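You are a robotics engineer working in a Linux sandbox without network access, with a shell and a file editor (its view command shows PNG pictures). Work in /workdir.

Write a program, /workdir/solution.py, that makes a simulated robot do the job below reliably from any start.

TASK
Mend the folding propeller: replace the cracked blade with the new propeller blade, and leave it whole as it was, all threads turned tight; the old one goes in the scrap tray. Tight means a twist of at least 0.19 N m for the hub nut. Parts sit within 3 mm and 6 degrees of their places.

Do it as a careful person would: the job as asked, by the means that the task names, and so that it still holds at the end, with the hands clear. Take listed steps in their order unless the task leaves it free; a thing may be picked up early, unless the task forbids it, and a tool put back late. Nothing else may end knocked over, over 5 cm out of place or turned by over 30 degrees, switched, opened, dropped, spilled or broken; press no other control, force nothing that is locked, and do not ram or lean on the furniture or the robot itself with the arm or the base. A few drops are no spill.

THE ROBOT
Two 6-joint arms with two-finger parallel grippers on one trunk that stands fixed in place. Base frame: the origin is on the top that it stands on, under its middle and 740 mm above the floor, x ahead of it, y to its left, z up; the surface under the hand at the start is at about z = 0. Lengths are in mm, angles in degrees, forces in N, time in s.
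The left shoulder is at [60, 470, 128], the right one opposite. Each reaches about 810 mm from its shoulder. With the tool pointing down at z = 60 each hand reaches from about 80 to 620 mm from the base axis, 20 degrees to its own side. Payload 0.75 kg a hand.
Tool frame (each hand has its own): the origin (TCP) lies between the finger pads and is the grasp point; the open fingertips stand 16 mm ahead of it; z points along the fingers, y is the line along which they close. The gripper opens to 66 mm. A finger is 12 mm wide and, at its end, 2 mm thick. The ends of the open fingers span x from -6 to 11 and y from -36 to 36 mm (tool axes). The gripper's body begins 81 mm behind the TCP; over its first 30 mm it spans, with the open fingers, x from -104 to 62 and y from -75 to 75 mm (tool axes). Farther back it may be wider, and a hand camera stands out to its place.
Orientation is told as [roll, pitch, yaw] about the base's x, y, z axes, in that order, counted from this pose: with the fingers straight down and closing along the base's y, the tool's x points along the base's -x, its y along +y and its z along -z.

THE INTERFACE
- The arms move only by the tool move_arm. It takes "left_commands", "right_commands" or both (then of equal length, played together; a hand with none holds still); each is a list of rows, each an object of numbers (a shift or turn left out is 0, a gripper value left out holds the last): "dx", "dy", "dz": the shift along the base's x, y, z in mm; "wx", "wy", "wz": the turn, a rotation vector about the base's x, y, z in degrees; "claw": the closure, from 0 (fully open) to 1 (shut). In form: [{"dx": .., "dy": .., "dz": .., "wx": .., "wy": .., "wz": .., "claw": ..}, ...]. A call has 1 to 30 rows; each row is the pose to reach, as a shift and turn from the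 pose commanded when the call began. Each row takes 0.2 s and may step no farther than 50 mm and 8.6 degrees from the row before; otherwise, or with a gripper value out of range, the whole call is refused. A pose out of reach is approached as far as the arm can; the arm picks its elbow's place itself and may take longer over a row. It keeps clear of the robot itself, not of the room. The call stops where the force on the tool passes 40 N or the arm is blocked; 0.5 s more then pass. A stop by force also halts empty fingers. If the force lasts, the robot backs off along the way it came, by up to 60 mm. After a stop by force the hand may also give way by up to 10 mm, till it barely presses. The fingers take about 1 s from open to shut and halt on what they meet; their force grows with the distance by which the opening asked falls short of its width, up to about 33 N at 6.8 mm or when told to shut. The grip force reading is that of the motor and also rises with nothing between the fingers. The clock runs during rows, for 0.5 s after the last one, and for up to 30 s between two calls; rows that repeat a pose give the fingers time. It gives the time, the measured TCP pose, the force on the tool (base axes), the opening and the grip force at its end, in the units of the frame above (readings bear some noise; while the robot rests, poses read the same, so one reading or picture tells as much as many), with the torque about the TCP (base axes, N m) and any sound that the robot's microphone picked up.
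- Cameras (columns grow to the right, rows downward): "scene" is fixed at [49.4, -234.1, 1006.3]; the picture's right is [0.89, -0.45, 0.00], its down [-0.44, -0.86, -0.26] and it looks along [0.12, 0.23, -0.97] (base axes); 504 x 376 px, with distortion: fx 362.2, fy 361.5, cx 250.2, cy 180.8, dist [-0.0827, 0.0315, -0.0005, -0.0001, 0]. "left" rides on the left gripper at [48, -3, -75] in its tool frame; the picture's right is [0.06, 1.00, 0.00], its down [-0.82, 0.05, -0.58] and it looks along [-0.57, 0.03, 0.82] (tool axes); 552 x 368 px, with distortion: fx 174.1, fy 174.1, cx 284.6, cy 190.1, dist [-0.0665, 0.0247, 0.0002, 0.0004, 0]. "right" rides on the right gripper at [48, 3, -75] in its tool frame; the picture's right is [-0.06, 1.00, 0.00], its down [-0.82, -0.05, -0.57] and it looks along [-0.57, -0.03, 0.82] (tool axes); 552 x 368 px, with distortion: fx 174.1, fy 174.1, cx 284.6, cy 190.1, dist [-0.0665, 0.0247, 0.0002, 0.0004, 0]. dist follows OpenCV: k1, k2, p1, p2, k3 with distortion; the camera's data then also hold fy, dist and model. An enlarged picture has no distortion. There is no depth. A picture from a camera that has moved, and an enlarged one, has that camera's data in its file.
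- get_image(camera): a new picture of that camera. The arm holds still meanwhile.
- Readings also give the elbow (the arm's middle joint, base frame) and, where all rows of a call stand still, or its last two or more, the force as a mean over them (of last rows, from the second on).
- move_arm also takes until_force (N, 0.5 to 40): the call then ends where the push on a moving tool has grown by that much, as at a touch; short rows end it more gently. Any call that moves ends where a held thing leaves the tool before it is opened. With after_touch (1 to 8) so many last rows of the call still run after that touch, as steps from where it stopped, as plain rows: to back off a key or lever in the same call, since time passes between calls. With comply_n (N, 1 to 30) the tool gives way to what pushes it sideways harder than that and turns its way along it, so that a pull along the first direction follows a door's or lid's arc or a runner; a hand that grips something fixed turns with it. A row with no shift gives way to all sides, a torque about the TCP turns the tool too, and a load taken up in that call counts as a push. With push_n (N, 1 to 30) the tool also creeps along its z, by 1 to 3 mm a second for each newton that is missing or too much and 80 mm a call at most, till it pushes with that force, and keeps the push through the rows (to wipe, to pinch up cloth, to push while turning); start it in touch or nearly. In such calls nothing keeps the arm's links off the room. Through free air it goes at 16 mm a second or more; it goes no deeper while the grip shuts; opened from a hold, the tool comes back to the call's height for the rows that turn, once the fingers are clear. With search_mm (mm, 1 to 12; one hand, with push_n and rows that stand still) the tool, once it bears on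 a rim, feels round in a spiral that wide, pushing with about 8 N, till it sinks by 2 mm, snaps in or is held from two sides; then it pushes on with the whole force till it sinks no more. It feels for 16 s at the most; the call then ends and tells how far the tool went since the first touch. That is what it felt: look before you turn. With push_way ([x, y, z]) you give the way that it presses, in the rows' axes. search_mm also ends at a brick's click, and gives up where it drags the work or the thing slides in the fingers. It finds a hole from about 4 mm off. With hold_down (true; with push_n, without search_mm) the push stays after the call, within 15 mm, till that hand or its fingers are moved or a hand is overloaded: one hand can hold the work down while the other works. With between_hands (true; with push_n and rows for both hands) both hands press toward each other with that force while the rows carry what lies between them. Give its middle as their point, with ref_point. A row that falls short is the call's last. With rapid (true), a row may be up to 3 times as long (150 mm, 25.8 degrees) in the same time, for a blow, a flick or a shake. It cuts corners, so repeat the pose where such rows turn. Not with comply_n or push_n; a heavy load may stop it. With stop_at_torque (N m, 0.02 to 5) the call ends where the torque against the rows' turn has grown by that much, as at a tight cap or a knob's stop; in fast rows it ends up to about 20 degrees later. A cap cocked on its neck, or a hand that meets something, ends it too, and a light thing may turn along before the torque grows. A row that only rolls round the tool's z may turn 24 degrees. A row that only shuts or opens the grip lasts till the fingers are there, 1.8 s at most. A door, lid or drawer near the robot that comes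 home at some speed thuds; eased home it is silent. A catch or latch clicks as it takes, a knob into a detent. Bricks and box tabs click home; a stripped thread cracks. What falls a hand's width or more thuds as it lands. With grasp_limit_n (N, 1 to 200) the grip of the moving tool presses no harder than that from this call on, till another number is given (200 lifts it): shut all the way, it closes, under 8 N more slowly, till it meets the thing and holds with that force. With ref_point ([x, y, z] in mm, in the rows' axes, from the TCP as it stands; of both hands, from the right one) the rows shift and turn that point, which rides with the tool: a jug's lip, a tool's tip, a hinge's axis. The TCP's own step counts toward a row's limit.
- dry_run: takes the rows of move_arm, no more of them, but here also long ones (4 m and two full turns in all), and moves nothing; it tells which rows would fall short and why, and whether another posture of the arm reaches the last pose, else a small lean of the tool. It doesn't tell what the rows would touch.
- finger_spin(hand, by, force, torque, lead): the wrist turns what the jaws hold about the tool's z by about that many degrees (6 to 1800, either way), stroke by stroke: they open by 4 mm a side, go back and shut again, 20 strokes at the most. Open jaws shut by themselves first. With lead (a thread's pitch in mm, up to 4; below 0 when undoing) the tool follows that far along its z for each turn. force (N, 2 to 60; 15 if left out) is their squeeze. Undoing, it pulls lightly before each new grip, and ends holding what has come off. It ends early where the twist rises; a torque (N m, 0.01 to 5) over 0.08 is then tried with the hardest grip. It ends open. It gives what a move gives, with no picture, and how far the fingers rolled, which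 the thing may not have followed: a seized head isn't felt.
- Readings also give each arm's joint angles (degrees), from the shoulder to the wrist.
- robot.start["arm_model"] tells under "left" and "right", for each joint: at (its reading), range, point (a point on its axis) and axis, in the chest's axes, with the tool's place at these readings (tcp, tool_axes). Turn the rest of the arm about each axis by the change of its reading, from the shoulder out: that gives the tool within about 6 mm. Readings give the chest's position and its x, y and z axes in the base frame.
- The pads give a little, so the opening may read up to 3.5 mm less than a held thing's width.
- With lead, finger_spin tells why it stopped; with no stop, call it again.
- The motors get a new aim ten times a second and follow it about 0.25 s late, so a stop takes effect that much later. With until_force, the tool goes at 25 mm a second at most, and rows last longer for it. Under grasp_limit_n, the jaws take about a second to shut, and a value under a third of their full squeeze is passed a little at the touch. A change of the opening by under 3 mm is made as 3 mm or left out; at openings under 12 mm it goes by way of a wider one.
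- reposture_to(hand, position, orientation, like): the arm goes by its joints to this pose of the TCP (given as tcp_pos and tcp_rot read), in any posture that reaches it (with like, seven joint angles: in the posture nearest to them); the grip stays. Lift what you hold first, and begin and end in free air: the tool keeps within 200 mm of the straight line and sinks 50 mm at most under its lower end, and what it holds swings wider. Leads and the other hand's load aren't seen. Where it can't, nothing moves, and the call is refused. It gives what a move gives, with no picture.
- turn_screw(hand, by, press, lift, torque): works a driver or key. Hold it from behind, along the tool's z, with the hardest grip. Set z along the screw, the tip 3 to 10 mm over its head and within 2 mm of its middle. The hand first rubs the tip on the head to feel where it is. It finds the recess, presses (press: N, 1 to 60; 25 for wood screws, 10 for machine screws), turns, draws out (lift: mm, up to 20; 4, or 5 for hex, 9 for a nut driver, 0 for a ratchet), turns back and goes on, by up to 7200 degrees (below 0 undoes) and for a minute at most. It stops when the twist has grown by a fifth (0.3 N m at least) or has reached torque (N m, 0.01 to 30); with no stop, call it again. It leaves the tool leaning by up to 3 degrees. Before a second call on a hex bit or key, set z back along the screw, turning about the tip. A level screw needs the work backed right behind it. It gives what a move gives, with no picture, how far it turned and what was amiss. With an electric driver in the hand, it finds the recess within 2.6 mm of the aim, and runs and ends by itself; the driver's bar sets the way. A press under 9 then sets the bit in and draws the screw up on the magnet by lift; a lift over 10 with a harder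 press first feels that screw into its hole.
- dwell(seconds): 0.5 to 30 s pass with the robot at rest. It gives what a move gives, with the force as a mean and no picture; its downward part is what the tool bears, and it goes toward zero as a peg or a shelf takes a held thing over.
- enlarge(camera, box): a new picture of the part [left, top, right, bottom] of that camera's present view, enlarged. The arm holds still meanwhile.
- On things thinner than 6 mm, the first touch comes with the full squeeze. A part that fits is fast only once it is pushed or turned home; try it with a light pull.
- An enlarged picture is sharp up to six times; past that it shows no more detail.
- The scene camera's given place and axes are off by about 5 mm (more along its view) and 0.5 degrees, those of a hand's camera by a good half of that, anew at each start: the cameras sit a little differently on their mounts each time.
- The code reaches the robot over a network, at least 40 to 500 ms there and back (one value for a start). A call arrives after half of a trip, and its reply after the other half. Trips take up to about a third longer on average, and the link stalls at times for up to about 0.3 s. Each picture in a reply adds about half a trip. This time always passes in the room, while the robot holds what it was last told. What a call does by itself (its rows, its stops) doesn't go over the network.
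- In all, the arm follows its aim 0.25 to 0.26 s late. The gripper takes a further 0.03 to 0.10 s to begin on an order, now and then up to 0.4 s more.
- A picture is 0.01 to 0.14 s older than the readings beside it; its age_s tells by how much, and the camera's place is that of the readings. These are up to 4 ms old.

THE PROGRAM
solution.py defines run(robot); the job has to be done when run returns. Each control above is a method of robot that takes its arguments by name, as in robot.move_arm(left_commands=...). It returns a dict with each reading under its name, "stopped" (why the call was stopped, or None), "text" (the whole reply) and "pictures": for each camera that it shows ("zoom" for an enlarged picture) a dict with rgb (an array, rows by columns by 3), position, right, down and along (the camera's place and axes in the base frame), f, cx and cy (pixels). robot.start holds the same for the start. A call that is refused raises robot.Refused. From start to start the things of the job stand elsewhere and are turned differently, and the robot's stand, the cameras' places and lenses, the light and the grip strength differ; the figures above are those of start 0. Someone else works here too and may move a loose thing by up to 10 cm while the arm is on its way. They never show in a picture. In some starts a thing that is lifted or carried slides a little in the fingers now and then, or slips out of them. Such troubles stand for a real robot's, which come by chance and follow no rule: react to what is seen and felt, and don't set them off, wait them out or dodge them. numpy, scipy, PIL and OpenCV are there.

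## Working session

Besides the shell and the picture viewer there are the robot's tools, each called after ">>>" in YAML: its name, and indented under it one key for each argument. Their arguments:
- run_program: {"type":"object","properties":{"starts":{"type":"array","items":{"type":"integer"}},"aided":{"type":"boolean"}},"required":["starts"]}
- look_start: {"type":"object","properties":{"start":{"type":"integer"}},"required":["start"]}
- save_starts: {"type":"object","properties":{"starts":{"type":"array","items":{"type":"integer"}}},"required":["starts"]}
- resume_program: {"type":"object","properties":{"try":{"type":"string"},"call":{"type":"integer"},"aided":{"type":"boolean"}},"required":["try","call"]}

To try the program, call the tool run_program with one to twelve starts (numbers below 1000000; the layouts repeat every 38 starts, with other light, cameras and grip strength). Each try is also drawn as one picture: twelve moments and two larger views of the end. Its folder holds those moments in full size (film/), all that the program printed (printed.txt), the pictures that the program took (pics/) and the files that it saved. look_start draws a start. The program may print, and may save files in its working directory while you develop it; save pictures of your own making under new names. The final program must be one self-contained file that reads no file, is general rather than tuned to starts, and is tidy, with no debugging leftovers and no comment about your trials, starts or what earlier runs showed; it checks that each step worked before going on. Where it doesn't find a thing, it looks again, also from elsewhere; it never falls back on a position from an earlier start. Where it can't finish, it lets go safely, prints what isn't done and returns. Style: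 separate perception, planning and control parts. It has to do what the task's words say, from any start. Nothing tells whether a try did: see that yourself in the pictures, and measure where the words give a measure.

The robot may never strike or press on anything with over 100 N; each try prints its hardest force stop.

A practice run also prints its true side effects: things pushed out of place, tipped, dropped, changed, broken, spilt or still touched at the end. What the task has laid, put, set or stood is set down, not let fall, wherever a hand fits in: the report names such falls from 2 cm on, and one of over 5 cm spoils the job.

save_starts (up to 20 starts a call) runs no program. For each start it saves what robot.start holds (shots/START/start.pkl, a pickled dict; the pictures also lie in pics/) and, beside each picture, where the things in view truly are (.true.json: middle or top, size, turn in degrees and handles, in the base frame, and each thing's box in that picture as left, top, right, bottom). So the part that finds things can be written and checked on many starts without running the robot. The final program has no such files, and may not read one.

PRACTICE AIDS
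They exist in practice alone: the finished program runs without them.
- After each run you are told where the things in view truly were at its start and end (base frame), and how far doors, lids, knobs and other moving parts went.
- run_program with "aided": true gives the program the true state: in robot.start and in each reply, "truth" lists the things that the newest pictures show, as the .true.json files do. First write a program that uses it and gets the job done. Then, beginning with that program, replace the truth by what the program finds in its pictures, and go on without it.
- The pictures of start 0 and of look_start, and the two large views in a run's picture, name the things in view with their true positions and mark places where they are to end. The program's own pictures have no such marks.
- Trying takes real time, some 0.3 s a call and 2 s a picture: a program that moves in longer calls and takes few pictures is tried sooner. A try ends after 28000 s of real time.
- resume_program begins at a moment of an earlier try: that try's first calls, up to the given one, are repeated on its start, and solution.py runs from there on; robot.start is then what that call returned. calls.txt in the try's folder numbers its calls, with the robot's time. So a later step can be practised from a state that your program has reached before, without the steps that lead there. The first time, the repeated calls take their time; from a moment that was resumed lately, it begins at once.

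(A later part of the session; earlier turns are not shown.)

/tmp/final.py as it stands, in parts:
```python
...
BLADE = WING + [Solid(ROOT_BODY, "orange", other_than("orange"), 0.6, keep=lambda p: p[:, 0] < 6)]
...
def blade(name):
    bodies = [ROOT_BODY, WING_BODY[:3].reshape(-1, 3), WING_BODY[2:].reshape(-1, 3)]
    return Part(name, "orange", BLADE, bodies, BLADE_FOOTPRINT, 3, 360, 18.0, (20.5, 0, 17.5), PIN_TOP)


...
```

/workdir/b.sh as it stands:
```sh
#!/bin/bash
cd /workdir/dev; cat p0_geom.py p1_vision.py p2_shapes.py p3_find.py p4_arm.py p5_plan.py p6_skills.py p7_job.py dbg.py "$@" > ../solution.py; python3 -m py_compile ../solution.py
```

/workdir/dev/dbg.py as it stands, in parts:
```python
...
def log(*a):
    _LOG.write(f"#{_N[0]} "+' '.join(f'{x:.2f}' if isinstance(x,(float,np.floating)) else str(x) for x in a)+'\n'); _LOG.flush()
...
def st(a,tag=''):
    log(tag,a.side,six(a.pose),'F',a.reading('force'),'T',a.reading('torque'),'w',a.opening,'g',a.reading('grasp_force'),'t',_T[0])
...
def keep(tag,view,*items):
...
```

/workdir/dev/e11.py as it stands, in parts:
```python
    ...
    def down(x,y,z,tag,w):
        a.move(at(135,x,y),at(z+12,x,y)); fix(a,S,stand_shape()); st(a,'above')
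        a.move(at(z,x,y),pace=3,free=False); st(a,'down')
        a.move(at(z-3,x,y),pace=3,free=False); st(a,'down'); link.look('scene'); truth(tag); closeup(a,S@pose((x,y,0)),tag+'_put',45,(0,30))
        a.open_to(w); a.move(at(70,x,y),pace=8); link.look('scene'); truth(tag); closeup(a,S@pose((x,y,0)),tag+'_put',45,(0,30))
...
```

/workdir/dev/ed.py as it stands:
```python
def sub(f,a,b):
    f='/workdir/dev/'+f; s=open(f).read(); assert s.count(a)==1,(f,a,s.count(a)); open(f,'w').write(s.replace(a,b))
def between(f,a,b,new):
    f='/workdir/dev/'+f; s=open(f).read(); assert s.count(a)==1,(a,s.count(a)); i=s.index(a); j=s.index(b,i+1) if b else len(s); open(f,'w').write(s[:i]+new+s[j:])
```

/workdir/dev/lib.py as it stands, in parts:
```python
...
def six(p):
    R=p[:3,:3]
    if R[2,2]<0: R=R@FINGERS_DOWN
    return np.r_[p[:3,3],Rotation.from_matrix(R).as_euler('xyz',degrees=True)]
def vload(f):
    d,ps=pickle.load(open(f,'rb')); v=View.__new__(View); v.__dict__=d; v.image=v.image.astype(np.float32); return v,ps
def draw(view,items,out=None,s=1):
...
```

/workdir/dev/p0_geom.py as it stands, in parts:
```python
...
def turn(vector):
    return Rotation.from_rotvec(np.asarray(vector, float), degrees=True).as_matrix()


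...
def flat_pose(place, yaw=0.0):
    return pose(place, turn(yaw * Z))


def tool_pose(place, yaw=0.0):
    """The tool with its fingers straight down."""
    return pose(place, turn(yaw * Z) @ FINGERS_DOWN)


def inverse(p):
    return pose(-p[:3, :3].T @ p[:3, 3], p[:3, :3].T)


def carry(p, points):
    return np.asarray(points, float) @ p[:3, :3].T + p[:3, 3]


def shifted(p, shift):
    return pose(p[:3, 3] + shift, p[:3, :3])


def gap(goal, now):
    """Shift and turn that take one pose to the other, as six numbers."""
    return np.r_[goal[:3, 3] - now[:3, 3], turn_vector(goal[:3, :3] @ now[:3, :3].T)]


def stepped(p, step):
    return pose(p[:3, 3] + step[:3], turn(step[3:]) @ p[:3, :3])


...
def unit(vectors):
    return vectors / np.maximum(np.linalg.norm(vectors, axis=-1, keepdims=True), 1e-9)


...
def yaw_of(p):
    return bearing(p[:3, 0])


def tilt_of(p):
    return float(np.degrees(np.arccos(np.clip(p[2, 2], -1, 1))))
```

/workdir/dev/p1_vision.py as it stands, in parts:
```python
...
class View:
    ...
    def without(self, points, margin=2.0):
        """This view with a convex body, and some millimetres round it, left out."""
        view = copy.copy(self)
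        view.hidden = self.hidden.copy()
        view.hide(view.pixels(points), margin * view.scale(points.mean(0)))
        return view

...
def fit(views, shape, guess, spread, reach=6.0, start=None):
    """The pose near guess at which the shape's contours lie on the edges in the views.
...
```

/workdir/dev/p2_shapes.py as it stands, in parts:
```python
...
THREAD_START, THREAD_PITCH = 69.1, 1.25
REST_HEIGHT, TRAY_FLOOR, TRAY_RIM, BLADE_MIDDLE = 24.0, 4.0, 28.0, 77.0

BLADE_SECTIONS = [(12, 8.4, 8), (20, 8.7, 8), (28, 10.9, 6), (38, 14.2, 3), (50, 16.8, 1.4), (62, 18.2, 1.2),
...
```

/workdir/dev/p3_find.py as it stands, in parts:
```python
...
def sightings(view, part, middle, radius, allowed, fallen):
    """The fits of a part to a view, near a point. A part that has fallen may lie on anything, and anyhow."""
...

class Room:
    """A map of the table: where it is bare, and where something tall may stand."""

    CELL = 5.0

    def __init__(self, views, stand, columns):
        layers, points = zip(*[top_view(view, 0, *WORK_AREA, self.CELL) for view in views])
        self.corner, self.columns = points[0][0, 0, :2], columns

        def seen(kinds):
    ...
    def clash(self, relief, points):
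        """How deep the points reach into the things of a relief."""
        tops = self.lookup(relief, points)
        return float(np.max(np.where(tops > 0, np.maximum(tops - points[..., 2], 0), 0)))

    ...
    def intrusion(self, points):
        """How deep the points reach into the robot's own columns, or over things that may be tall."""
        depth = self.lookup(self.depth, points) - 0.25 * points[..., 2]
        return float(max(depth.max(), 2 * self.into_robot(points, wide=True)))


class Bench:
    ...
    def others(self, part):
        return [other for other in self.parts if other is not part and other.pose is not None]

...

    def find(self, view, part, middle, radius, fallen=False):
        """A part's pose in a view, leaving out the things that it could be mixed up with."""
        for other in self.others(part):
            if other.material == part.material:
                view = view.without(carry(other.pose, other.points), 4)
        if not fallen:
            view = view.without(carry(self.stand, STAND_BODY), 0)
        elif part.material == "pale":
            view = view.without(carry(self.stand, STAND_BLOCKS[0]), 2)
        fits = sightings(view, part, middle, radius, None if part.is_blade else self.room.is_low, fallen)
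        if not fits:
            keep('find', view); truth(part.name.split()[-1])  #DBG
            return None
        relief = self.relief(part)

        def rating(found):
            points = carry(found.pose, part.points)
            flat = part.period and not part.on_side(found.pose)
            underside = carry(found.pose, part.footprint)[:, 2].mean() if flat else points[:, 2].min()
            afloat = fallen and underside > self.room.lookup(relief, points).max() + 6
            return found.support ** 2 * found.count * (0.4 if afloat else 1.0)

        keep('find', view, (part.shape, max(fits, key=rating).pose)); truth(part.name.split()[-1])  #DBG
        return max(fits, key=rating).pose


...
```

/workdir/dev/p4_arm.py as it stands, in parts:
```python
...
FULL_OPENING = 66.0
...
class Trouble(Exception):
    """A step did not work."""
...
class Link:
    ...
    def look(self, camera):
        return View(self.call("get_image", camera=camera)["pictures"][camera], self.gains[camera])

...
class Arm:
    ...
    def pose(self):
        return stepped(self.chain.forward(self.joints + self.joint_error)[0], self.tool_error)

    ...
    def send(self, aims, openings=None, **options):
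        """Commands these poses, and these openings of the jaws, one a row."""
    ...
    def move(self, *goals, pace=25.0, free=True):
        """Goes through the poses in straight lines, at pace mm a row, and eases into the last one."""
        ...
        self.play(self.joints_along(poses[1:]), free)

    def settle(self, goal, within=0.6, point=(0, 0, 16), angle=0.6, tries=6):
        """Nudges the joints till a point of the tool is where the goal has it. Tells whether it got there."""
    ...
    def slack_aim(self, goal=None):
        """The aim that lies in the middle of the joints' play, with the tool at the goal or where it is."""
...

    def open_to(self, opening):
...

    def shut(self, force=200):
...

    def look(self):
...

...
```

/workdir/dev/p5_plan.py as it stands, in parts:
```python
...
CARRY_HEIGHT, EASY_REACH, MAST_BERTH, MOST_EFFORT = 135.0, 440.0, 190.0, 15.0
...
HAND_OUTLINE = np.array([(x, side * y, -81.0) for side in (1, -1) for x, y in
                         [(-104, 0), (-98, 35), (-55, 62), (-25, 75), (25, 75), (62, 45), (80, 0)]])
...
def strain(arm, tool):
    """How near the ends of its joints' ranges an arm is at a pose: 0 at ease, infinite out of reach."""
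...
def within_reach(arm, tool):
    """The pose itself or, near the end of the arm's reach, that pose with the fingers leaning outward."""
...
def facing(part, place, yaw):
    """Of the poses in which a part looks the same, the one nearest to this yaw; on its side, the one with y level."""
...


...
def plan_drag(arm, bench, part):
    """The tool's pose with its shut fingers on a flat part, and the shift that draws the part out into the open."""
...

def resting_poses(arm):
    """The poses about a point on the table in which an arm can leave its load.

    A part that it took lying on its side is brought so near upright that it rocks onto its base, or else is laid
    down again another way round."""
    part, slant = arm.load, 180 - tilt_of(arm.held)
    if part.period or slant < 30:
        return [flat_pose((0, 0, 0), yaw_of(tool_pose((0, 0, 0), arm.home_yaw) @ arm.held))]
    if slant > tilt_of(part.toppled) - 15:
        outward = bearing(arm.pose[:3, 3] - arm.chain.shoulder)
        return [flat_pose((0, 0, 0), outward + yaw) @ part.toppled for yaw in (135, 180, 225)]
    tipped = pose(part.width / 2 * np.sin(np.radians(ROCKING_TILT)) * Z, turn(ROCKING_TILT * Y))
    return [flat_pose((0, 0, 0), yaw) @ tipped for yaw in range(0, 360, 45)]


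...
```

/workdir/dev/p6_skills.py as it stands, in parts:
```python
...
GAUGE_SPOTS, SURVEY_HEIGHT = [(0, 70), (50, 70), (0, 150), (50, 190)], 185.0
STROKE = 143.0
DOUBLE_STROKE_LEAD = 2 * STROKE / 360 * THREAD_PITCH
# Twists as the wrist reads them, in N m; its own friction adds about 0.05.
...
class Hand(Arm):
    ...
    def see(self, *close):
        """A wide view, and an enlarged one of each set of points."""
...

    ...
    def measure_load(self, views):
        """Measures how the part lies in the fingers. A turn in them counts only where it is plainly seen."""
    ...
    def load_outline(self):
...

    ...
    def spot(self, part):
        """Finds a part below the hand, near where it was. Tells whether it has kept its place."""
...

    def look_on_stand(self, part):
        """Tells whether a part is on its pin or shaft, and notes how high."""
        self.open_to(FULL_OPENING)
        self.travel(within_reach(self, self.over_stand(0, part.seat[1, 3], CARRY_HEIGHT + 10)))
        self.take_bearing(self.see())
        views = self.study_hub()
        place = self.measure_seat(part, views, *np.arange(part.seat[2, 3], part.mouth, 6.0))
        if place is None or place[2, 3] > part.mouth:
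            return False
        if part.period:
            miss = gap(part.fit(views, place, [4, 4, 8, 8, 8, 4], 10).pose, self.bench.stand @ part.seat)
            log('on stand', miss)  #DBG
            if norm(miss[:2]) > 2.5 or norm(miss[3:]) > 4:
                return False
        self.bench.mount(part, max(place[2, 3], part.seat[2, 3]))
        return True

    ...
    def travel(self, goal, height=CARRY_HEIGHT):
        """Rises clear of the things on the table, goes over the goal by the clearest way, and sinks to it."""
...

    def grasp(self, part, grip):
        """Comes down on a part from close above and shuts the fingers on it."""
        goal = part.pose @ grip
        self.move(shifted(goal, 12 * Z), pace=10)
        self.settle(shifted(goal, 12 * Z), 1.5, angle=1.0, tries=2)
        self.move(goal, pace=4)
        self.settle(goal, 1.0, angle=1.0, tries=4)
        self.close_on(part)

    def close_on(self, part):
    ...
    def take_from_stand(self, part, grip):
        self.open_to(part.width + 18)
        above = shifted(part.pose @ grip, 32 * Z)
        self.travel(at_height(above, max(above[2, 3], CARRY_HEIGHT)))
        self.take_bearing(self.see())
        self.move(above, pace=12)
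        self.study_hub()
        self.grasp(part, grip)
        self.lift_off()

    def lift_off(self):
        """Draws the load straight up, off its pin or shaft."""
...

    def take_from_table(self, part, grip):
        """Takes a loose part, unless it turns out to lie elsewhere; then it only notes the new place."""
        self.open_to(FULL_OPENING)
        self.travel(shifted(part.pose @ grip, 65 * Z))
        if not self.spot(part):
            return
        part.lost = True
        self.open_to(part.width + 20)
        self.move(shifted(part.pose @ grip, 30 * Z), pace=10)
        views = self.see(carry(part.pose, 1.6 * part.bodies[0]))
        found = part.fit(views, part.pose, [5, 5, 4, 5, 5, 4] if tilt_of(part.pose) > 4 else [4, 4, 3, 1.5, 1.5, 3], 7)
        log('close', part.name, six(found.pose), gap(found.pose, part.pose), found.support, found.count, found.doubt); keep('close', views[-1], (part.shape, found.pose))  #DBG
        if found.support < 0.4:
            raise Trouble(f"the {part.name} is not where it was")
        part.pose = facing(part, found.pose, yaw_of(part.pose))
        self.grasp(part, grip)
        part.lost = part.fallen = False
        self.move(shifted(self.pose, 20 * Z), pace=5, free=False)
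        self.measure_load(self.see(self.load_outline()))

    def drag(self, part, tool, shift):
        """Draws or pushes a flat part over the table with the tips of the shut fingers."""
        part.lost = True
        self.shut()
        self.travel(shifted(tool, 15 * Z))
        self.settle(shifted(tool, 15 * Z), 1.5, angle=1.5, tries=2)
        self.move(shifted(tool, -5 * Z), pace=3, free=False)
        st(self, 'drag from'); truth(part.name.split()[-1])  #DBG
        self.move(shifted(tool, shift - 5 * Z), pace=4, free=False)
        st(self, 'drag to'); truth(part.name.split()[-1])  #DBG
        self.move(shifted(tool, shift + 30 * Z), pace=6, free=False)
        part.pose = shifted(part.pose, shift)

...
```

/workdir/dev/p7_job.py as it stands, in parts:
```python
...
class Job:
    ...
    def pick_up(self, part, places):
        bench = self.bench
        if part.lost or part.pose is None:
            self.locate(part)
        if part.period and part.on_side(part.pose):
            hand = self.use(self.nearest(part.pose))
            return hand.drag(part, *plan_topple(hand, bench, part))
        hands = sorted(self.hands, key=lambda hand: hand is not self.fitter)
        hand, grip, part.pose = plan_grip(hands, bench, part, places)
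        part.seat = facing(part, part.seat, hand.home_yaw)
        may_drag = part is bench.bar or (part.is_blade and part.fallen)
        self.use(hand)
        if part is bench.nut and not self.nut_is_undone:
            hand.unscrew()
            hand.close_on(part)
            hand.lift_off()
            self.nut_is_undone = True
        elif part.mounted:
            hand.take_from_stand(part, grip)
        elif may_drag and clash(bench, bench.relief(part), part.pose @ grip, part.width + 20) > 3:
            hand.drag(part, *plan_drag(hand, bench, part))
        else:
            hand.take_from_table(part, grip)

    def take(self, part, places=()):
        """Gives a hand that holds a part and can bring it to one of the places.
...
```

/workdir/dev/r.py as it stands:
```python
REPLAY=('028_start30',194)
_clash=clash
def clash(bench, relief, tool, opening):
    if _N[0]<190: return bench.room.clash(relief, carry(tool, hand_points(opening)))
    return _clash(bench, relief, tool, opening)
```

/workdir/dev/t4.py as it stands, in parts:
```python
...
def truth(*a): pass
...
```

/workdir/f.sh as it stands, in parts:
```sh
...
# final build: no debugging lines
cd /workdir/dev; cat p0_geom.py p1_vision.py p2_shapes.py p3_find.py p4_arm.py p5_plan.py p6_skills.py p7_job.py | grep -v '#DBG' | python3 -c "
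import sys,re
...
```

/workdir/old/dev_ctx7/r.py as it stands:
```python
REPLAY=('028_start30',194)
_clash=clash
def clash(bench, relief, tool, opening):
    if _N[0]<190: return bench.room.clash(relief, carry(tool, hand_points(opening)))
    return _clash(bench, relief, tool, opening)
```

View /tmp/m.png

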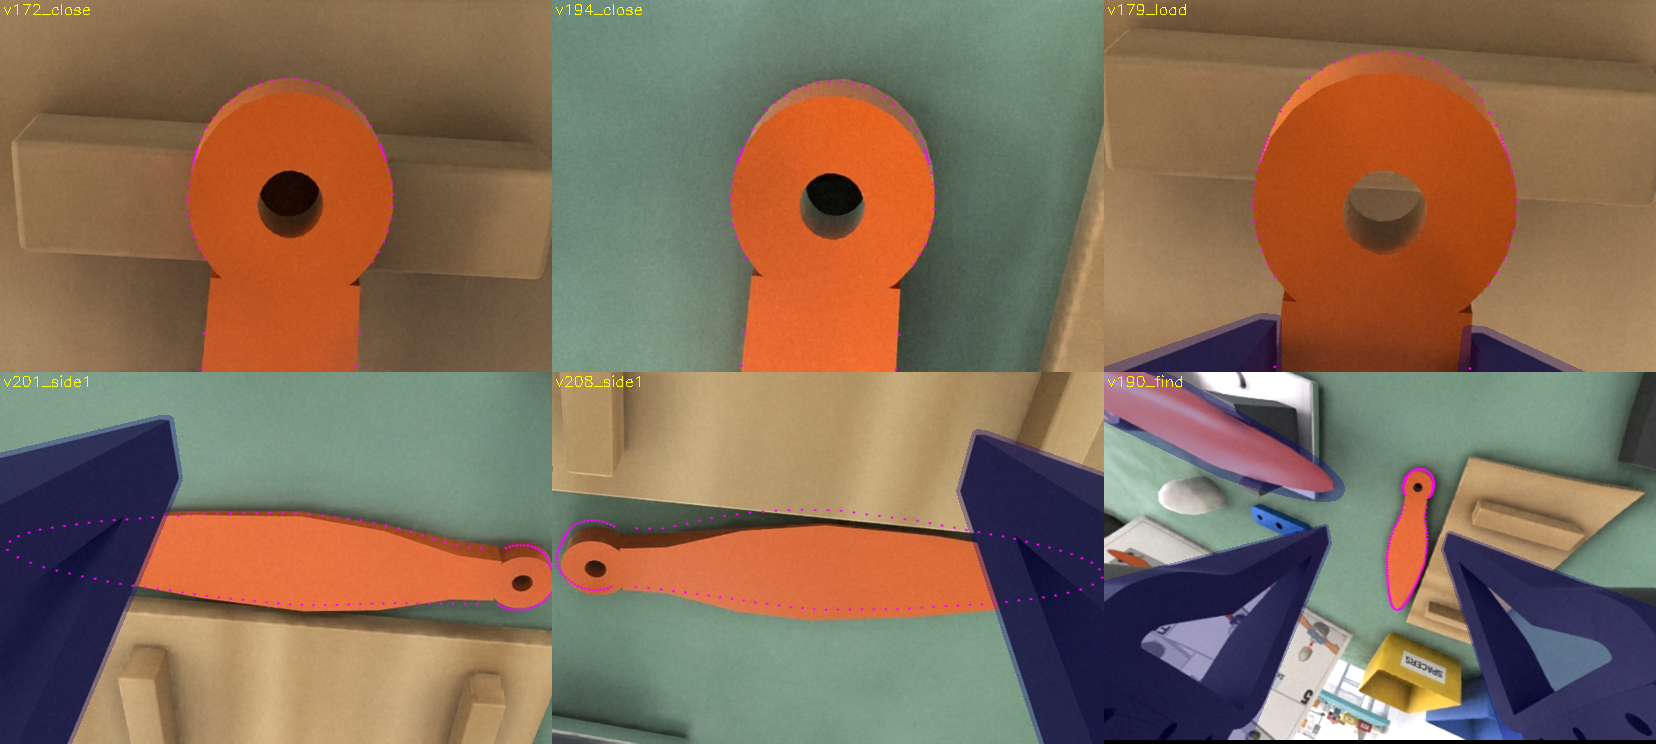

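```bash
cd /workdir/dev; cat > /tmp/t1.py <<'E'
exec(open('/workdir/dev/lib.py').read())
UD=pose(8*Z,turn(180*X))
ims=[]
for n in (198,201,205,208):
    vs=[vload(f'/workdir/runs/039_start111/v{n}_side{k}.pkl') for k in (0,1)]
    P=vs[0][1][0]; views=[v for v,_ in vs]
    print(n,'angle',np.degrees(np.arccos(unit(carry(inverse(P@pose(60*X)),views[0].camera[:3,3]))[2])))
    for use in (views,views[1:]):
      for w in (pose(),UD):
        f=fit(use,BLADE,P@w,[5,5,3,3,3,4],8)
        print('  ',len(use),six(f.pose@inverse(w)),round(f.support,2),f.count)
        if len(use)==1: ims.append(draw(views[1],[(BLADE,f.pose)]))
cv2.imwrite('/tmp/m.png',np.vstack([np.hstack(ims[i:i+2]) for i in range(0,8,2)]))
E
python3 /tmp/t1.py
```

```text
198 angle 31.544613367392767
   2 [206.52 338.16   1.89  -2.21  -2.89  11.95] 0.69 266
   2 [205.64 338.78   0.5   -0.18   2.5   12.52] 0.91 360
   1 [206.7  337.92   2.33  -3.54  -3.12  11.9 ] 0.63 123
   1 [205.41 338.97   0.16   0.44   2.43  12.48] 0.9 183
201 angle 39.59216019719523
   2 [204.9  340.36  -0.88   3.27   1.54  14.84] 0.73 274
   2 [205.47 339.48   0.13  -0.     1.44  11.53] 0.96 353
   1 [205.63 339.06   0.84   0.16   0.21  13.93] 0.55 95
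   1 [205.23 339.43   0.19   0.14   1.37  11.48] 0.96 163
205 angle 26.134002509893584
   2 [205.74 337.67  -1.25  -9.25   3.38   9.79] 0.67 214
   2 [206.12 339.54   0.75   1.18   2.08  12.75] 0.88 267
   1 [205.85 337.95  -0.76  -9.16   3.7    9.56] 0.66 109
   1 [206.22 339.9    1.29   1.76   2.2   12.63] 0.97 153
208 angle 33.48392412934744
   2 [206.1  334.35  -3.74 -11.55   1.76  10.66] 0.74 309
   2 [206.69 338.65   0.61   0.59   2.41  12.41] 0.88 356
   1 [206.16 335.19  -2.94  -8.05   3.4    8.62] 0.64 135
   1 [206.81 339.19   1.27   1.03   2.64  12.19] 0.97 197
```

View /tmp/m.png

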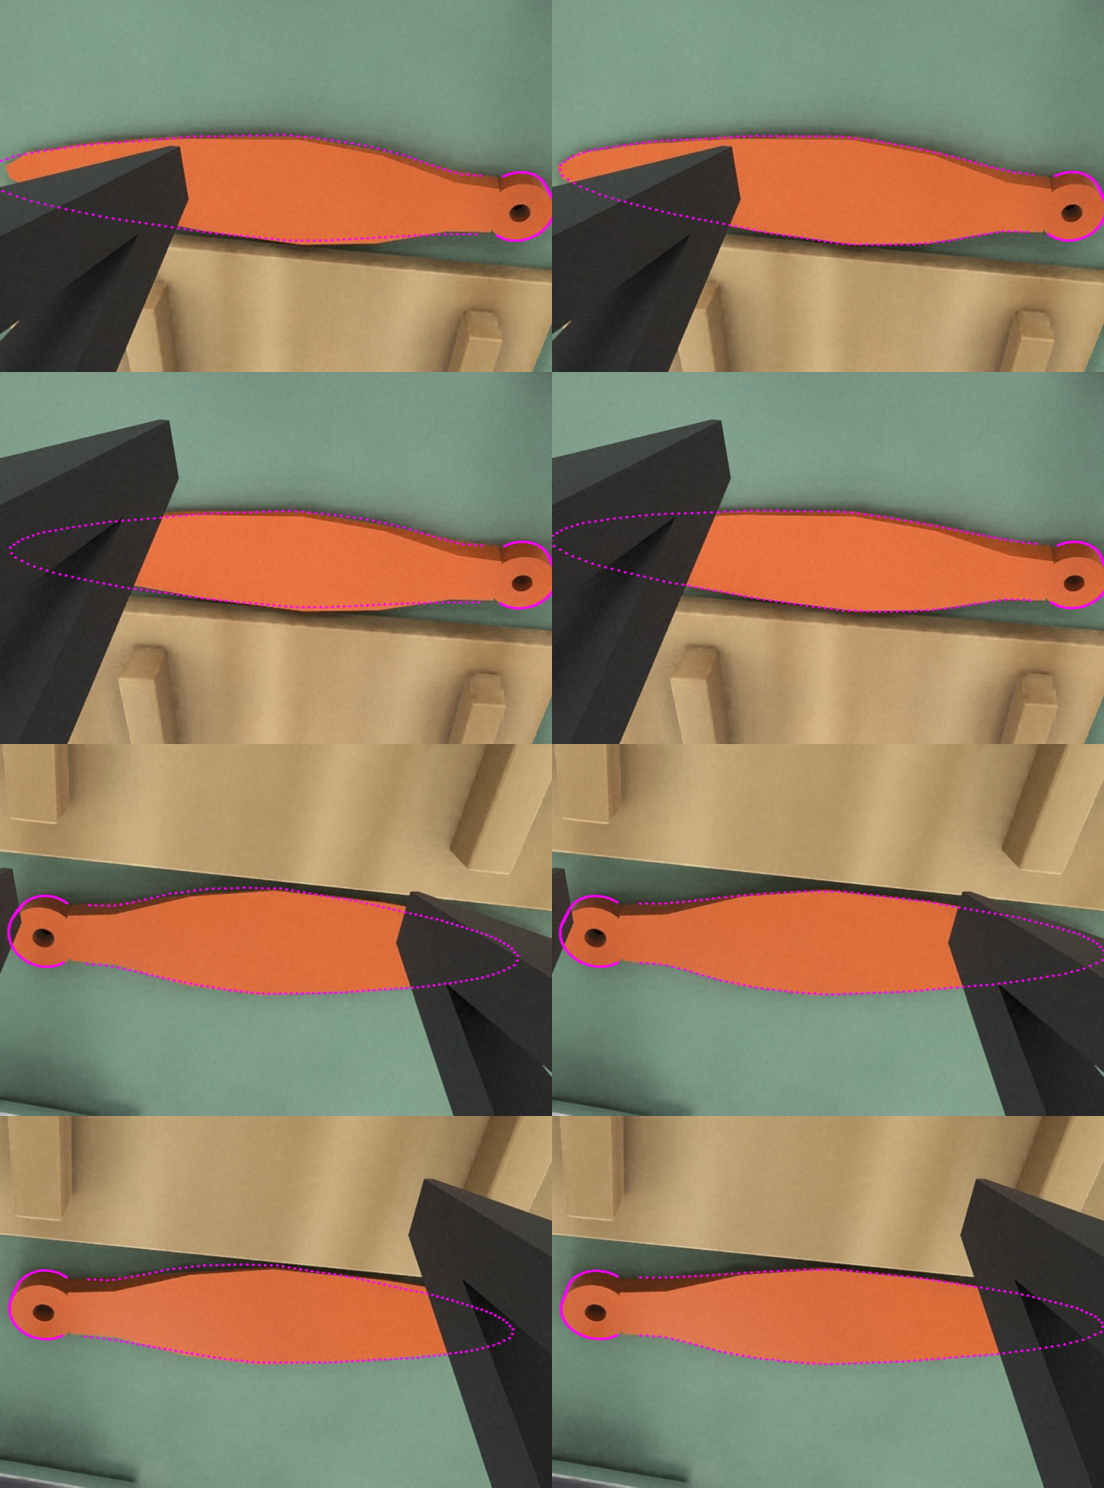

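```bash
cd /workdir/dev; cp -r /workdir/dev /workdir/old/dev_ctx8; cat ed.py; cat > /tmp/e.py <<'E'
exec(open('/workdir/dev/ed.py').read())
sub('p2_shapes.py','''REST_HEIGHT, TRAY_FLOOR, TRAY_RIM, BLADE_MIDDLE = 24.0, 4.0, 28.0, 77.0
''','''REST_HEIGHT, TRAY_FLOOR, TRAY_RIM = 24.0, 4.0, 28.0
BLADE_MIDDLE, BLADE_LENGTH, BLADE_NECK = 77.0, 164.0, 24.0
UPSIDE_DOWN = pose(8 * Z, turn(180 * X))
''')
sub('p3_find.py','''class Room:
''','''def uprightness(views, place):
    """From the side, a blade's wing is level with its root's underside: above 0 if that is so, below if upside down."""
    upright, flipped = (fit(views, BLADE, place @ way, [5, 5, 3, 3, 3, 4], 8) for way in (pose(), UPSIDE_DOWN))
    log('uprightness', upright.support, upright.count, flipped.support, flipped.count); keep('side', views[-1], (BLADE, max(upright, flipped, key=lambda f: f.count).pose)); truth('propeller')  #DBG
    return (upright.count - flipped.count) / max(upright.count, flipped.count, 100)


class Room:
''')
sub('p3_find.py','''    def find(self, view, part, middle, radius, fallen=False):
        """A part's pose in a view, leaving out the things that it could be mixed up with."""
        for other in self.others(part):
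            if other.material == part.material:
                view = view.without(carry(other.pose, other.points), 4)
        if not fallen:
''','''    def without_its_like(self, view, part):
        for other in self.others(part):
            if other.material == part.material:
                view = view.without(carry(other.pose, other.points), 4)
        return view

    def find(self, view, part, middle, radius, fallen=False):
        """A part's pose in a view, leaving out the things that it could be mixed up with."""
        view = self.without_its_like(view, part)
        if not fallen:
''')
sub('p5_plan.py','''def resting_poses(arm):
''','''def plan_side_views(arm, bench, part):
    """The tool's poses from which its camera sees a loose blade's sides, the best one first."""
    relief, target = bench.relief(part), carry(part.pose, 50 * X)
    tools = [within_reach(arm, tool_pose((*target[:2], CARRY_HEIGHT), yaw_of(part.pose) + side) @ pose(back * X))
             for side in (90, -90) for back in (100, 70)]

    def price(tool):
        hidden = bench.room.clash(relief, np.linspace(target, (tool @ arm.mount)[:3, 3], 40)[2:])
        return strain(arm, tool) + hidden + bench.room.intrusion(carry(tool, HAND_OUTLINE))

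    return sorted((tool for tool in tools if price(tool) < np.inf), key=price)


def plan_turnover(arm, bench, part, tool):
    """The tool's way with a blade's root: up till the blade hangs, then in an arc over its tip to the bare table."""
    relief, foot, options = bench.relief(part), shifted(tool, -part.pose[2, 3] * Z), []
    rise = BLADE_LENGTH + 15 + max(part.pose[2, 3], 0)
    for twist in range(-120, 121, 30):
        ahead = turn((yaw_of(part.pose) + twist) * Z) @ X * BLADE_LENGTH
        way = [within_reach(arm, stepped(foot, np.r_[np.sin(angle) * ahead + np.cos(angle) * rise * Z, twist * Z]))
               for angle in np.linspace(0, np.pi / 2, 10)]
        space = bench.space(foot[:3, 3] + np.outer(np.linspace(0.2, 1, 9), ahead), part).min()
        price = abs(twist) / 15 + max(30 - space, 0) + 3 * clash(bench, relief, way[-1], part.width + 20)
        price += max(strain(arm, tool) + bench.room.intrusion(carry(tool, HAND_OUTLINE)) for tool in way[::3])
        options.append((price, [within_reach(arm, shifted(foot, rise * Z)), *way], twist))
    log('turnover', [round(o[0], 1) for o in options])  #DBG
    price, way, twist = min(options, key=lambda option: option[0])
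    if np.isinf(price):
        raise Trouble(f"there is no room to turn the {part.name} over")
    return way, flat_pose((*way[-1][:2, 3], 0), yaw_of(part.pose) + twist + 180)


def resting_poses(arm):
''')
sub('p6_skills.py','''    def look_on_stand(self, part):
''','''    def sees_upside_down(self, part):
        """Looks at a loose blade from the side, till it is plain which way up it lies."""
        self.open_to(FULL_OPENING)
        evidence = 0.0
        for tool in plan_side_views(self, self.bench, part):
            self.travel(tool)
            close = self.see(carry(part.pose, part.points - 10 * X))[1]
            evidence += uprightness([self.bench.without_its_like(close, part)], part.pose)
            if abs(evidence) > 0.15:
                break
        return evidence < -0.15

    def look_on_stand(self, part):
''')
sub('p6_skills.py','''    def grasp(self, part, grip):
        """Comes down on a part from close above and shuts the fingers on it."""
''','''    def straddle(self, part, grip):
        """Comes down on a part from close above, with the open fingers round it."""
''')
sub('p6_skills.py','''        self.settle(goal, 1.0, angle=1.0, tries=4)
        self.close_on(part)
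''','''        self.settle(goal, 1.0, angle=1.0, tries=4)
''')
sub('p6_skills.py','''        self.grasp(part, grip)
        self.lift_off()
''','''        self.straddle(part, grip)
        self.close_on(part)
        self.lift_off()
''')
between('p6_skills.py','''    def take_from_table(self, part, grip):''','''    def drag(self''','''    def reach_for(self, part, grip):
        """Puts the open fingers round a loose part, unless it turns out to lie elsewhere. Tells whether it did."""
        self.open_to(FULL_OPENING)
        self.travel(shifted(part.pose @ grip, 65 * Z))
        if not self.spot(part):
            return False
        part.lost = True
        self.open_to(part.width + 20)
        self.move(shifted(part.pose @ grip, 30 * Z), pace=10)
        views = self.see(carry(part.pose, 1.6 * part.bodies[0]))
        found = part.fit(views, part.pose, [5, 5, 4, 5, 5, 4] if tilt_of(part.pose) > 4 else [4, 4, 3, 1.5, 1.5, 3], 7)
        log('close', part.name, six(found.pose), gap(found.pose, part.pose), found.support, found.count, found.doubt); keep('close', views[-1], (part.shape, found.pose))  #DBG
        if found.support < 0.4:
            raise Trouble(f"the {part.name} is not where it was")
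        part.pose = facing(part, found.pose, yaw_of(part.pose))
        self.straddle(part, grip)
        return True

    def take_from_table(self, part, grip):
        if self.reach_for(part, grip):
            self.close_on(part)
            part.lost = part.fallen = False
            self.move(shifted(self.pose, 20 * Z), pace=5, free=False)
            self.measure_load(self.see(self.load_outline()))

    def turn_over(self, part, grip):
        """Turns a blade end over end, holding its root so lightly that it swings in the fingers."""
        if self.reach_for(part, pose(-BLADE_NECK * X) @ grip):
            way, place = plan_turnover(self, self.bench, part, self.pose)
            self.send([self.slack_aim()])
            self.shut(LIGHT_GRIP)
            self.move(way[0], pace=8, free=False)
            self.look(); st(self, 'hanging'); truth('propeller')  #DBG
            self.move(*way[1:], pace=8, free=False)
            self.look(); st(self, 'laid'); truth('propeller')  #DBG
            part.pose = place
            self.open_to(part.width + 20)
            self.move(shifted(self.pose, 35 * Z), pace=8)

''')
sub('p6_skills.py','''STROKE = 143.0
''','''LIGHT_GRIP, STROKE = 2.0, 143.0
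''')
sub('p7_job.py','''            hand.drag(part, *plan_drag(hand, bench, part))
        else:
''','''            hand.drag(part, *plan_drag(hand, bench, part))
        elif part.is_blade and part.fallen and part is not bench.cracked and hand.sees_upside_down(part):
            hand.turn_over(part, grip)
        else:
''')
E
python3 /tmp/e.py; grep -n "def take_from_table" -B3 -A3 p6_skills.py; grep -n "def drag" -B3 -A3 p6_skills.py; sed -n 175,190p ../runs/038_start111/calls.txt; grep -n TROUBLE ../runs/035_start77/log.txt
```

```text
def sub(f,a,b):
    f='/workdir/dev/'+f; s=open(f).read(); assert s.count(a)==1,(f,a,s.count(a)); open(f,'w').write(s.replace(a,b))
def between(f,a,b,new):
    f='/workdir/dev/'+f; s=open(f).read(); assert s.count(a)==1,(a,s.count(a)); i=s.index(a); j=s.index(b,i+1) if b else len(s); open(f,'w').write(s[:i]+new+s[j:])
253-        self.straddle(part, grip)
254-        return True
255-
256:    def take_from_table(self, part, grip):
257-        if self.reach_for(part, grip):
258-            self.close_on(part)
259-            part.lost = part.fallen = False
274-            self.open_to(part.width + 20)
275-            self.move(shifted(self.pose, 35 * Z), pace=8)
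276-
277:    def drag(self, part, tool, shift):
278-        """Draws or pushes a flat part over the table with the tips of the shut fingers."""
279-        part.lost = True
280-        self.shut()
175 310.5 s move_arm
176 312.0 s move_arm
177 313.8 s move_arm
178 314.1 s get_image
179 314.5 s enlarge
180 317.1 s move_arm
181 318.1 s reposture_to
182 319.2 s reposture_to
183 320.6 s move_arm
184 321.6 s reposture_to
185 322.9 s move_arm
186 327.6 s move_arm
187 327.9 s get_image
188 332.3 s move_arm
189 337.8 s move_arm
190 338.1 s get_image
150:#189 TROUBLE the left arm did not get there: stopped in row 6 (left hand): the held thing left the tool; the commanded pose is now the measured one 312.50
239:#250 TROUBLE the clamp bar is not where it was 391.70
266:#273 TROUBLE the left arm did not get there: stopped in row 8 (left hand): the held thing left the tool; the commanded pose is now the measured one 422.10
```

```bash
cd /workdir/dev; cat > /tmp/t1.py <<'E'
exec(open('/workdir/dev/lib.py').read())
def truth(*a): pass
b=blade('x')
for n in (198,201,205,208):
    vs=[vload(f'/workdir/runs/039_start111/v{n}_side{k}.pkl') for k in (0,1)]
    P=vs[0][1][0]; views=[v for v,_ in vs]
    fits=sightings(views[0],b,P[:3,3],100,None,True)
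    f0=max(fits,key=lambda f:f.support**2*f.count); print(n,six(f0.pose),f0.support,f0.count)
    bad=pose((205.43,332.18,-12.48),Rotation.from_euler('xyz',[-17.63,-6.19,15.66],degrees=True).as_matrix())
    for G in (f0.pose,bad):
     for sp,re in (([5,5,3,3,3,4],8),([8,8,8,6,6,5],12)):
      out=[]
      for w in (pose(),UPSIDE_DOWN):
        f=fit(views[1:],BLADE,G@w,sp,re)
        out+=[six(f.pose@inverse(w)),round(f.support,2),f.count]
      print('   ',*out)
E
python3 /tmp/t1.py
```

```text
198 [205.87 339.86  -0.92   4.69  -1.54  12.16] 0.775 155
    [205.6  339.11   0.3    2.96  -1.56  12.29] 0.63 126 [205.24 339.13  -0.16   0.79   2.31  12.43] 0.89 182
    [205.83 338.83   0.76   1.51  -1.6   12.37] 0.61 123 [205.35 339.03   0.07   0.67   2.44  12.48] 0.9 183
    [204.63 339.72  -4.97 -14.13  -1.99  11.84] 0.41 88 [212.66 335.46  -8.51 -14.6  -10.26  10.37] 0.19 39
    [207.2  337.45   3.28  -5.01  -3.34  11.87] 0.63 123 [205.37 339.     0.09   0.46   2.4   12.46] 0.9 183
201 [203.52 342.28  -3.62   9.55   3.67  16.15] 0.8910891089108911 180
    [202.08 343.24  -4.87  12.43   3.85  16.24] 0.68 123 [204.47 340.36  -1.1    2.16   2.71  12.53] 0.94 161
    [201.84 343.52  -5.28  12.95   3.76  16.14] 0.69 124 [204.79 339.97  -0.56   1.27   2.08  12.04] 0.97 166
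    [210.36 337.6   -9.58 -13.93  -7.39  13.88] 0.1 19 [208.35 337.3  -10.98 -13.61  -6.62  11.63] 0.08 16
    [209.78 334.9    6.72  -8.49  -4.65  10.54] 0.45 78 [205.2  339.47   0.13   0.13   1.31  11.44] 0.96 163
205 [202.9  323.48 -21.18  -6.77 -13.78  21.33] 0.6981132075471698 111
    [203.01 324.46 -19.73  -7.68 -11.95  19.83] 0.46 80 [203.07 327.24 -16.18  -0.39 -11.03  21.31] 0.51 84
    [205.5  337.17  -1.78 -12.33   3.81   9.66] 0.67 110 [206.18 339.8    1.11   2.17   1.71  12.94] 0.97 153
    [204.17 334.3   -6.35 -14.63   1.19  11.18] 0.61 103 [204.29 333.04 -10.17  -5.79  -0.78  13.61] 0.59 98
    [205.55 337.31  -1.47 -13.13   4.35   9.39] 0.66 111 [206.18 339.75   1.08   1.52   2.22  12.61] 0.97 154
208 [205.74 332.62  -5.78 -13.8    0.24  12.37] 0.8009708737864077 165
    [205.84 333.43  -4.73 -13.13   3.71   8.77] 0.7 151 [206.59 337.93  -0.17  -0.51   2.69  12.13] 0.95 194
    [205.8  333.4   -4.81 -12.4    4.47   7.93] 0.72 155 [206.78 339.02   1.07   0.76   2.7   12.14] 0.97 197
    [205.58 331.93  -6.44 -15.55   1.33  11.13] 0.7 149 [206.41 336.88  -1.4   -1.22   2.3   12.42] 0.93 190
    [205.82 333.44  -4.75 -12.73   4.15   8.28] 0.72 155 [206.75 338.85   0.87   0.64   2.59  12.23] 0.96 194
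```

```bash
cd /workdir/dev; sed -i 's/place @ way, \[5, 5, 3, 3, 3, 4\], 8)/place @ way, [8, 8, 8, 6, 6, 5], 12)/' p3_find.py; echo "REPLAY=('038_start111',187)" > r.py; cd ..; ./b.sh r.py; sed -n 148,175p runs/035_start77/log.txt | cut -c1-150
```

```text
#187 load new blade [19.99 -0.02 15.65  0.09  0.14 -0.06] [-0.63 -0.02 -0.75  0.36 -0.04 -0.03] 0.94 277 [0.03 0.03 0.13 0.3  0.08 0.05]
#188 STOPPED move_arm stopped in row 6 (left hand): the held thing left the tool; the commanded pose is now the measured one
#189 TROUBLE the left arm did not get there: stopped in row 6 (left hand): the held thing left the tool; the commanded pose is now the measured one 31
#189    truth propeller blade [146.0, 297.0, 26.0] 50.00 177
#189    truth propeller blade [165.0, 103.0, 49.0] 90.00 0
#189    truth clamp bar [264.0, 175.0, 5.0] -90.00 0
#189    truth hub nut [78.0, 157.0, 8.0] -127.00 0
#189    truth spinner [260.0, 76.0, 23.0] -90.00 0
#189    truth cracked blade [131.0, -252.0, 8.0] -21.00 0
#189    truth blade rest [170.0, 288.0, 12.0] -58.00 0
#189    truth field case [520.0, -430.0, 38.0] -90.00 0
#189    truth scrap tray [130.0, -250.0, 14.0] -111.00 0
#189    truth parts bin [500.0, 340.0, 30.0] -90.00 0
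#189    truth leaflet [482.0, -15.0, 133.0] -94.00 0
#195 find new blade [0.93, 0.91, 0.85, 0.84, 0.73, 0.72, 0.45, 0.43, 0.42]
#195    fit [100.34 251.61  15.11  -0.38  -1.1   49.67] 1.16 0.98 238
#195    fit [ 193.33  362.67   11.94    0.26   -0.63 -129.56] 0.68 0.46 94
#195    fit [100.67 252.11  16.91  -0.33  -0.01  49.63] 0.33 0.97 235
#195    fit [ 196.13  369.35   20.96    0.29    0.18 -128.34] 0.34 0.49 89
#195    fit [ 193.86  363.47   12.11    0.35   -0.66 -129.46] 0.74 0.48 96
#195    fit [100.34 251.6   15.1   -0.39  -1.11  49.67] 1.17 0.98 237
#195    fit [ 198.51  370.09   23.49   -0.12   -0.05 -129.28] 0.13 0.39 70
#195    fit [100.67 252.11  16.9   -0.33  -0.02  49.63] 0.33 0.98 236
#195    fit [100.17 250.96  13.37  -2.69  -2.62  49.86] 3.75 1.00 241
#195    fit [ 196.27  366.25    9.19   12.2    -7.22 -129.75] 14.15 0.58 112
#195    fit [100.24 251.06  13.72  -2.65  -2.37  49.84] 3.56 1.00 241
#195    fit [ 193.32  364.92   22.59   10.16    4.31 -128.48] 11.03 0.63 120
#195    fit [ 196.07  366.6    11.58   12.81   -5.88 -129.52] 14.08 0.61 115
```

>>> resume_program:
  try: "038_start111"
  call: 187
  aided: true

```text
start 111: the program ran to its end; ended at 481 s after 54 calls; force stops 3, the hardest at 45 N; side effects: none; picture: runs/040_start111/film.png
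truly, at the start (base frame, mm): propeller blade middle [277.0, 416.0, 28.0], turned 8.0 degrees; propeller blade middle [215.0, 203.0, 49.0], turned 90.0 degrees; clamp bar middle [215.0, 100.0, 57.0], turned -90.0 degrees; spinner middle [215.0, 100.0, 85.0], turned -90.0 degrees; cracked blade middle [215.0, -3.0, 49.0], turned -90.0 degrees; scrap tray top [313.0, -246.0, 4.0], turned -110.0 degrees; field case middle [570.0, -330.0, 38.0], turned -90.0 degrees; blade rest middle [275.0, 416.0, 12.0], turned -82.0 degrees; scrap tray middle [313.0, -246.0, 14.0], turned -110.0 degrees; parts bin middle [550.0, 440.0, 30.0], turned -90.0 degrees; leaflet middle [560.0, 94.0, 133.0], turned -102.0 degrees; parts bin middle [550.0, 610.0, 30.0], turned -90.0 degrees
truly, at the end (base frame, mm): propeller blade middle [145.0, 312.0, 2.0], turned -16.0 degrees; propeller blade middle [215.0, 203.0, 49.0], turned 90.0 degrees; clamp bar middle [304.0, 203.0, 5.0], turned -90.0 degrees; hub nut middle [121.0, 137.0, 8.0], turned 104.0 degrees; spinner middle [305.0, 101.0, 23.0], turned -90.0 degrees; cracked blade middle [311.0, -245.0, 8.0], turned -21.0 degrees; scrap tray top [313.0, -246.0, 4.0], turned -110.0 degrees; blade rest middle [275.0, 416.0, 12.0], turned -82.0 degrees; parts bin middle [550.0, 440.0, 30.0], turned -90.0 degrees; scrap tray middle [313.0, -246.0, 14.0], turned -110.0 degrees; parts bin middle [550.0, 610.0, 30.0], turned -90.0 degrees; field case middle [570.0, -330.0, 38.0], turned -90.0 degrees
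Could not fit the new blade: the left arm did not get there: stopped in row 5 (left hand): the held thing left the tool; the commanded pose is now the measured one.
Could not fit the new blade: the left arm did not get there: stopped in row 23 (left hand): the held thing left the tool; the commanded pose is now the measured one.
Could not fit the new blade: the left arm did not get there: stopped in row 7 (left hand): the force on the tool passed its limit at 44 N (the readings are from after the stop); the commanded pose is now the measured one.
Could not fit the new blade: the left arm did not get there: stopped in row 7 (left hand): the force on the tool passed its limit at 42 N (the readings are from after the stop); the commanded pose is now the measured one.
Could not fit the new blade: the left arm did not get there: stopped in row 6 (left hand): the force on the tool passed its limit at 45 N (the readings are from after the stop); the commanded pose is now the measured one.
Not done: fit the new blade; keep the good blade in its place; fit the clamp bar; start the hub nut; turn the hub nut tight; press the spinner on.
```

```bash
cd /workdir; sed -n '/^#187 grip/,$p' runs/040_start111/log.txt | grep -v '   fit' | grep -v 'truth \(clamp\|hub\|spinner\|cracked\|scrap\|parts\|field\|leaflet\|blade rest\)' | grep -v '215.0, 203' | cut -c1-190
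```

```text
#187 grip new blade left [20.5  0.  17.5  0.   0.   0. ] [205.43 332.18 -12.48 -17.63  -6.19  15.66] 5.16
#191 uprightness 0.76 167 0.96 206
#191    truth propeller blade [286.0, 349.0, 2.0] 11.00 177
#194 find new blade [0.79, 0.78, 0.57, 0.57, 0.44, 0.43, 0.36, 0.36, 0.27]
#194    truth propeller blade [286.0, 349.0, 2.0] 11.00 177
#198 close new blade [205.18 341.64   0.16  -1.5   -0.4   12.57] [-0.12  1.33  0.81  2.83  0.17 -0.21] 0.88 332 [0.1  0.06 0.24 0.56 0.21 0.07]
#200 turnover [np.float64(72.4), np.float64(185.2), np.float64(62.3), np.float64(12.0), np.float64(3.0), np.float64(32.0), np.float64(34.0), np.float64(318.5), np.float64(inf)]
#203 STOPPED move_arm stopped in row 23 (left hand): the held thing left the tool; the commanded pose is now the measured one
#203 heard: thud
#204 TROUBLE the left arm did not get there: stopped in row 23 (left hand): the held thing left the tool; the commanded pose is now the measured one 390.60
#204    truth propeller blade [157.0, 323.0, 2.0] -16.00 177
#210 find new blade [0.88, 0.87, 0.74, 0.74, 0.6, 0.6, 0.45, 0.44, 0.41]
#210    truth propeller blade [157.0, 323.0, 2.0] -16.00 177
#210 grip new blade left [20.5  0.  17.5  0.   0.   0. ] [ 78.21 344.26  -1.69 -13.92   3.36 -15.62] 58.48
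#210 drag [121.93 328.82  14.58   0.     0.   -88.56] [55.43 22.96  0.  ]
#213 STOPPED move_arm stopped in row 7 (left hand): the force on the tool passed its limit at 44 N (the readings are from after the 
#214 TROUBLE the left arm did not get there: stopped in row 7 (left hand): the force on the tool passed its limit at 44 N (the readings are from after the stop); the commanded pose is now th
#214    truth propeller blade [158.0, 318.0, 2.0] -16.00 177
#214    truth copper link [-20.0, -100.0, 8.0] -90.00 0
#221 find new blade [0.85, 0.83, 0.71, 0.71, 0.57, 0.57, 0.45, 0.43, 0.42]
#221    truth propeller blade [157.0, 318.0, 2.0] -16.00 177
#221 grip new blade left [20.5  0.  17.5  0.   0.   0. ] [ 80.8  344.7   -4.2   -9.59  -0.31 -13.91] 45.98
#221 drag [124.68 330.37  15.01   0.     0.   -88.56] [-60.   0.   0.]
#224 STOPPED move_arm stopped in row 7 (left hand): the force on the tool passed its limit at 42 N (the readings are from after the 
#225 TROUBLE the left arm did not get there: stopped in row 7 (left hand): the force on the tool passed its limit at 42 N (the readings are from after the stop); the commanded pose is now th
#225    truth propeller blade [158.0, 314.0, 2.0] -16.00 177
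#225    truth copper link [-20.0, -100.0, 8.0] -90.00 0
#232 find new blade [0.85, 0.85, 0.71, 0.71, 0.57, 0.57, 0.46, 0.45, 0.45]
#232    truth propeller blade [152.0, 314.0, 2.0] -16.00 177
#232 grip new blade left [20.5  0.  17.5  0.   0.   0. ] [ 74.25 339.27  -8.12 -11.84  -2.03 -13.15] 94.06
#232 drag [118.19 325.66  12.41   0.     0.   -88.56] [55.43 22.96  0.  ]
#235 STOPPED move_arm stopped in row 6 (left hand): the force on the tool passed its limit at 45 N (the readings are from after the 
#236 TROUBLE the left arm did not get there: stopped in row 6 (left hand): the force on the tool passed its limit at 45 N (the readings are from after the stop); the commanded pose is now th
#236    truth propeller blade [151.0, 312.0, 2.0] -16.00 178
#236    truth copper link [-20.0, -100.0, 8.0] -90.00 0
```

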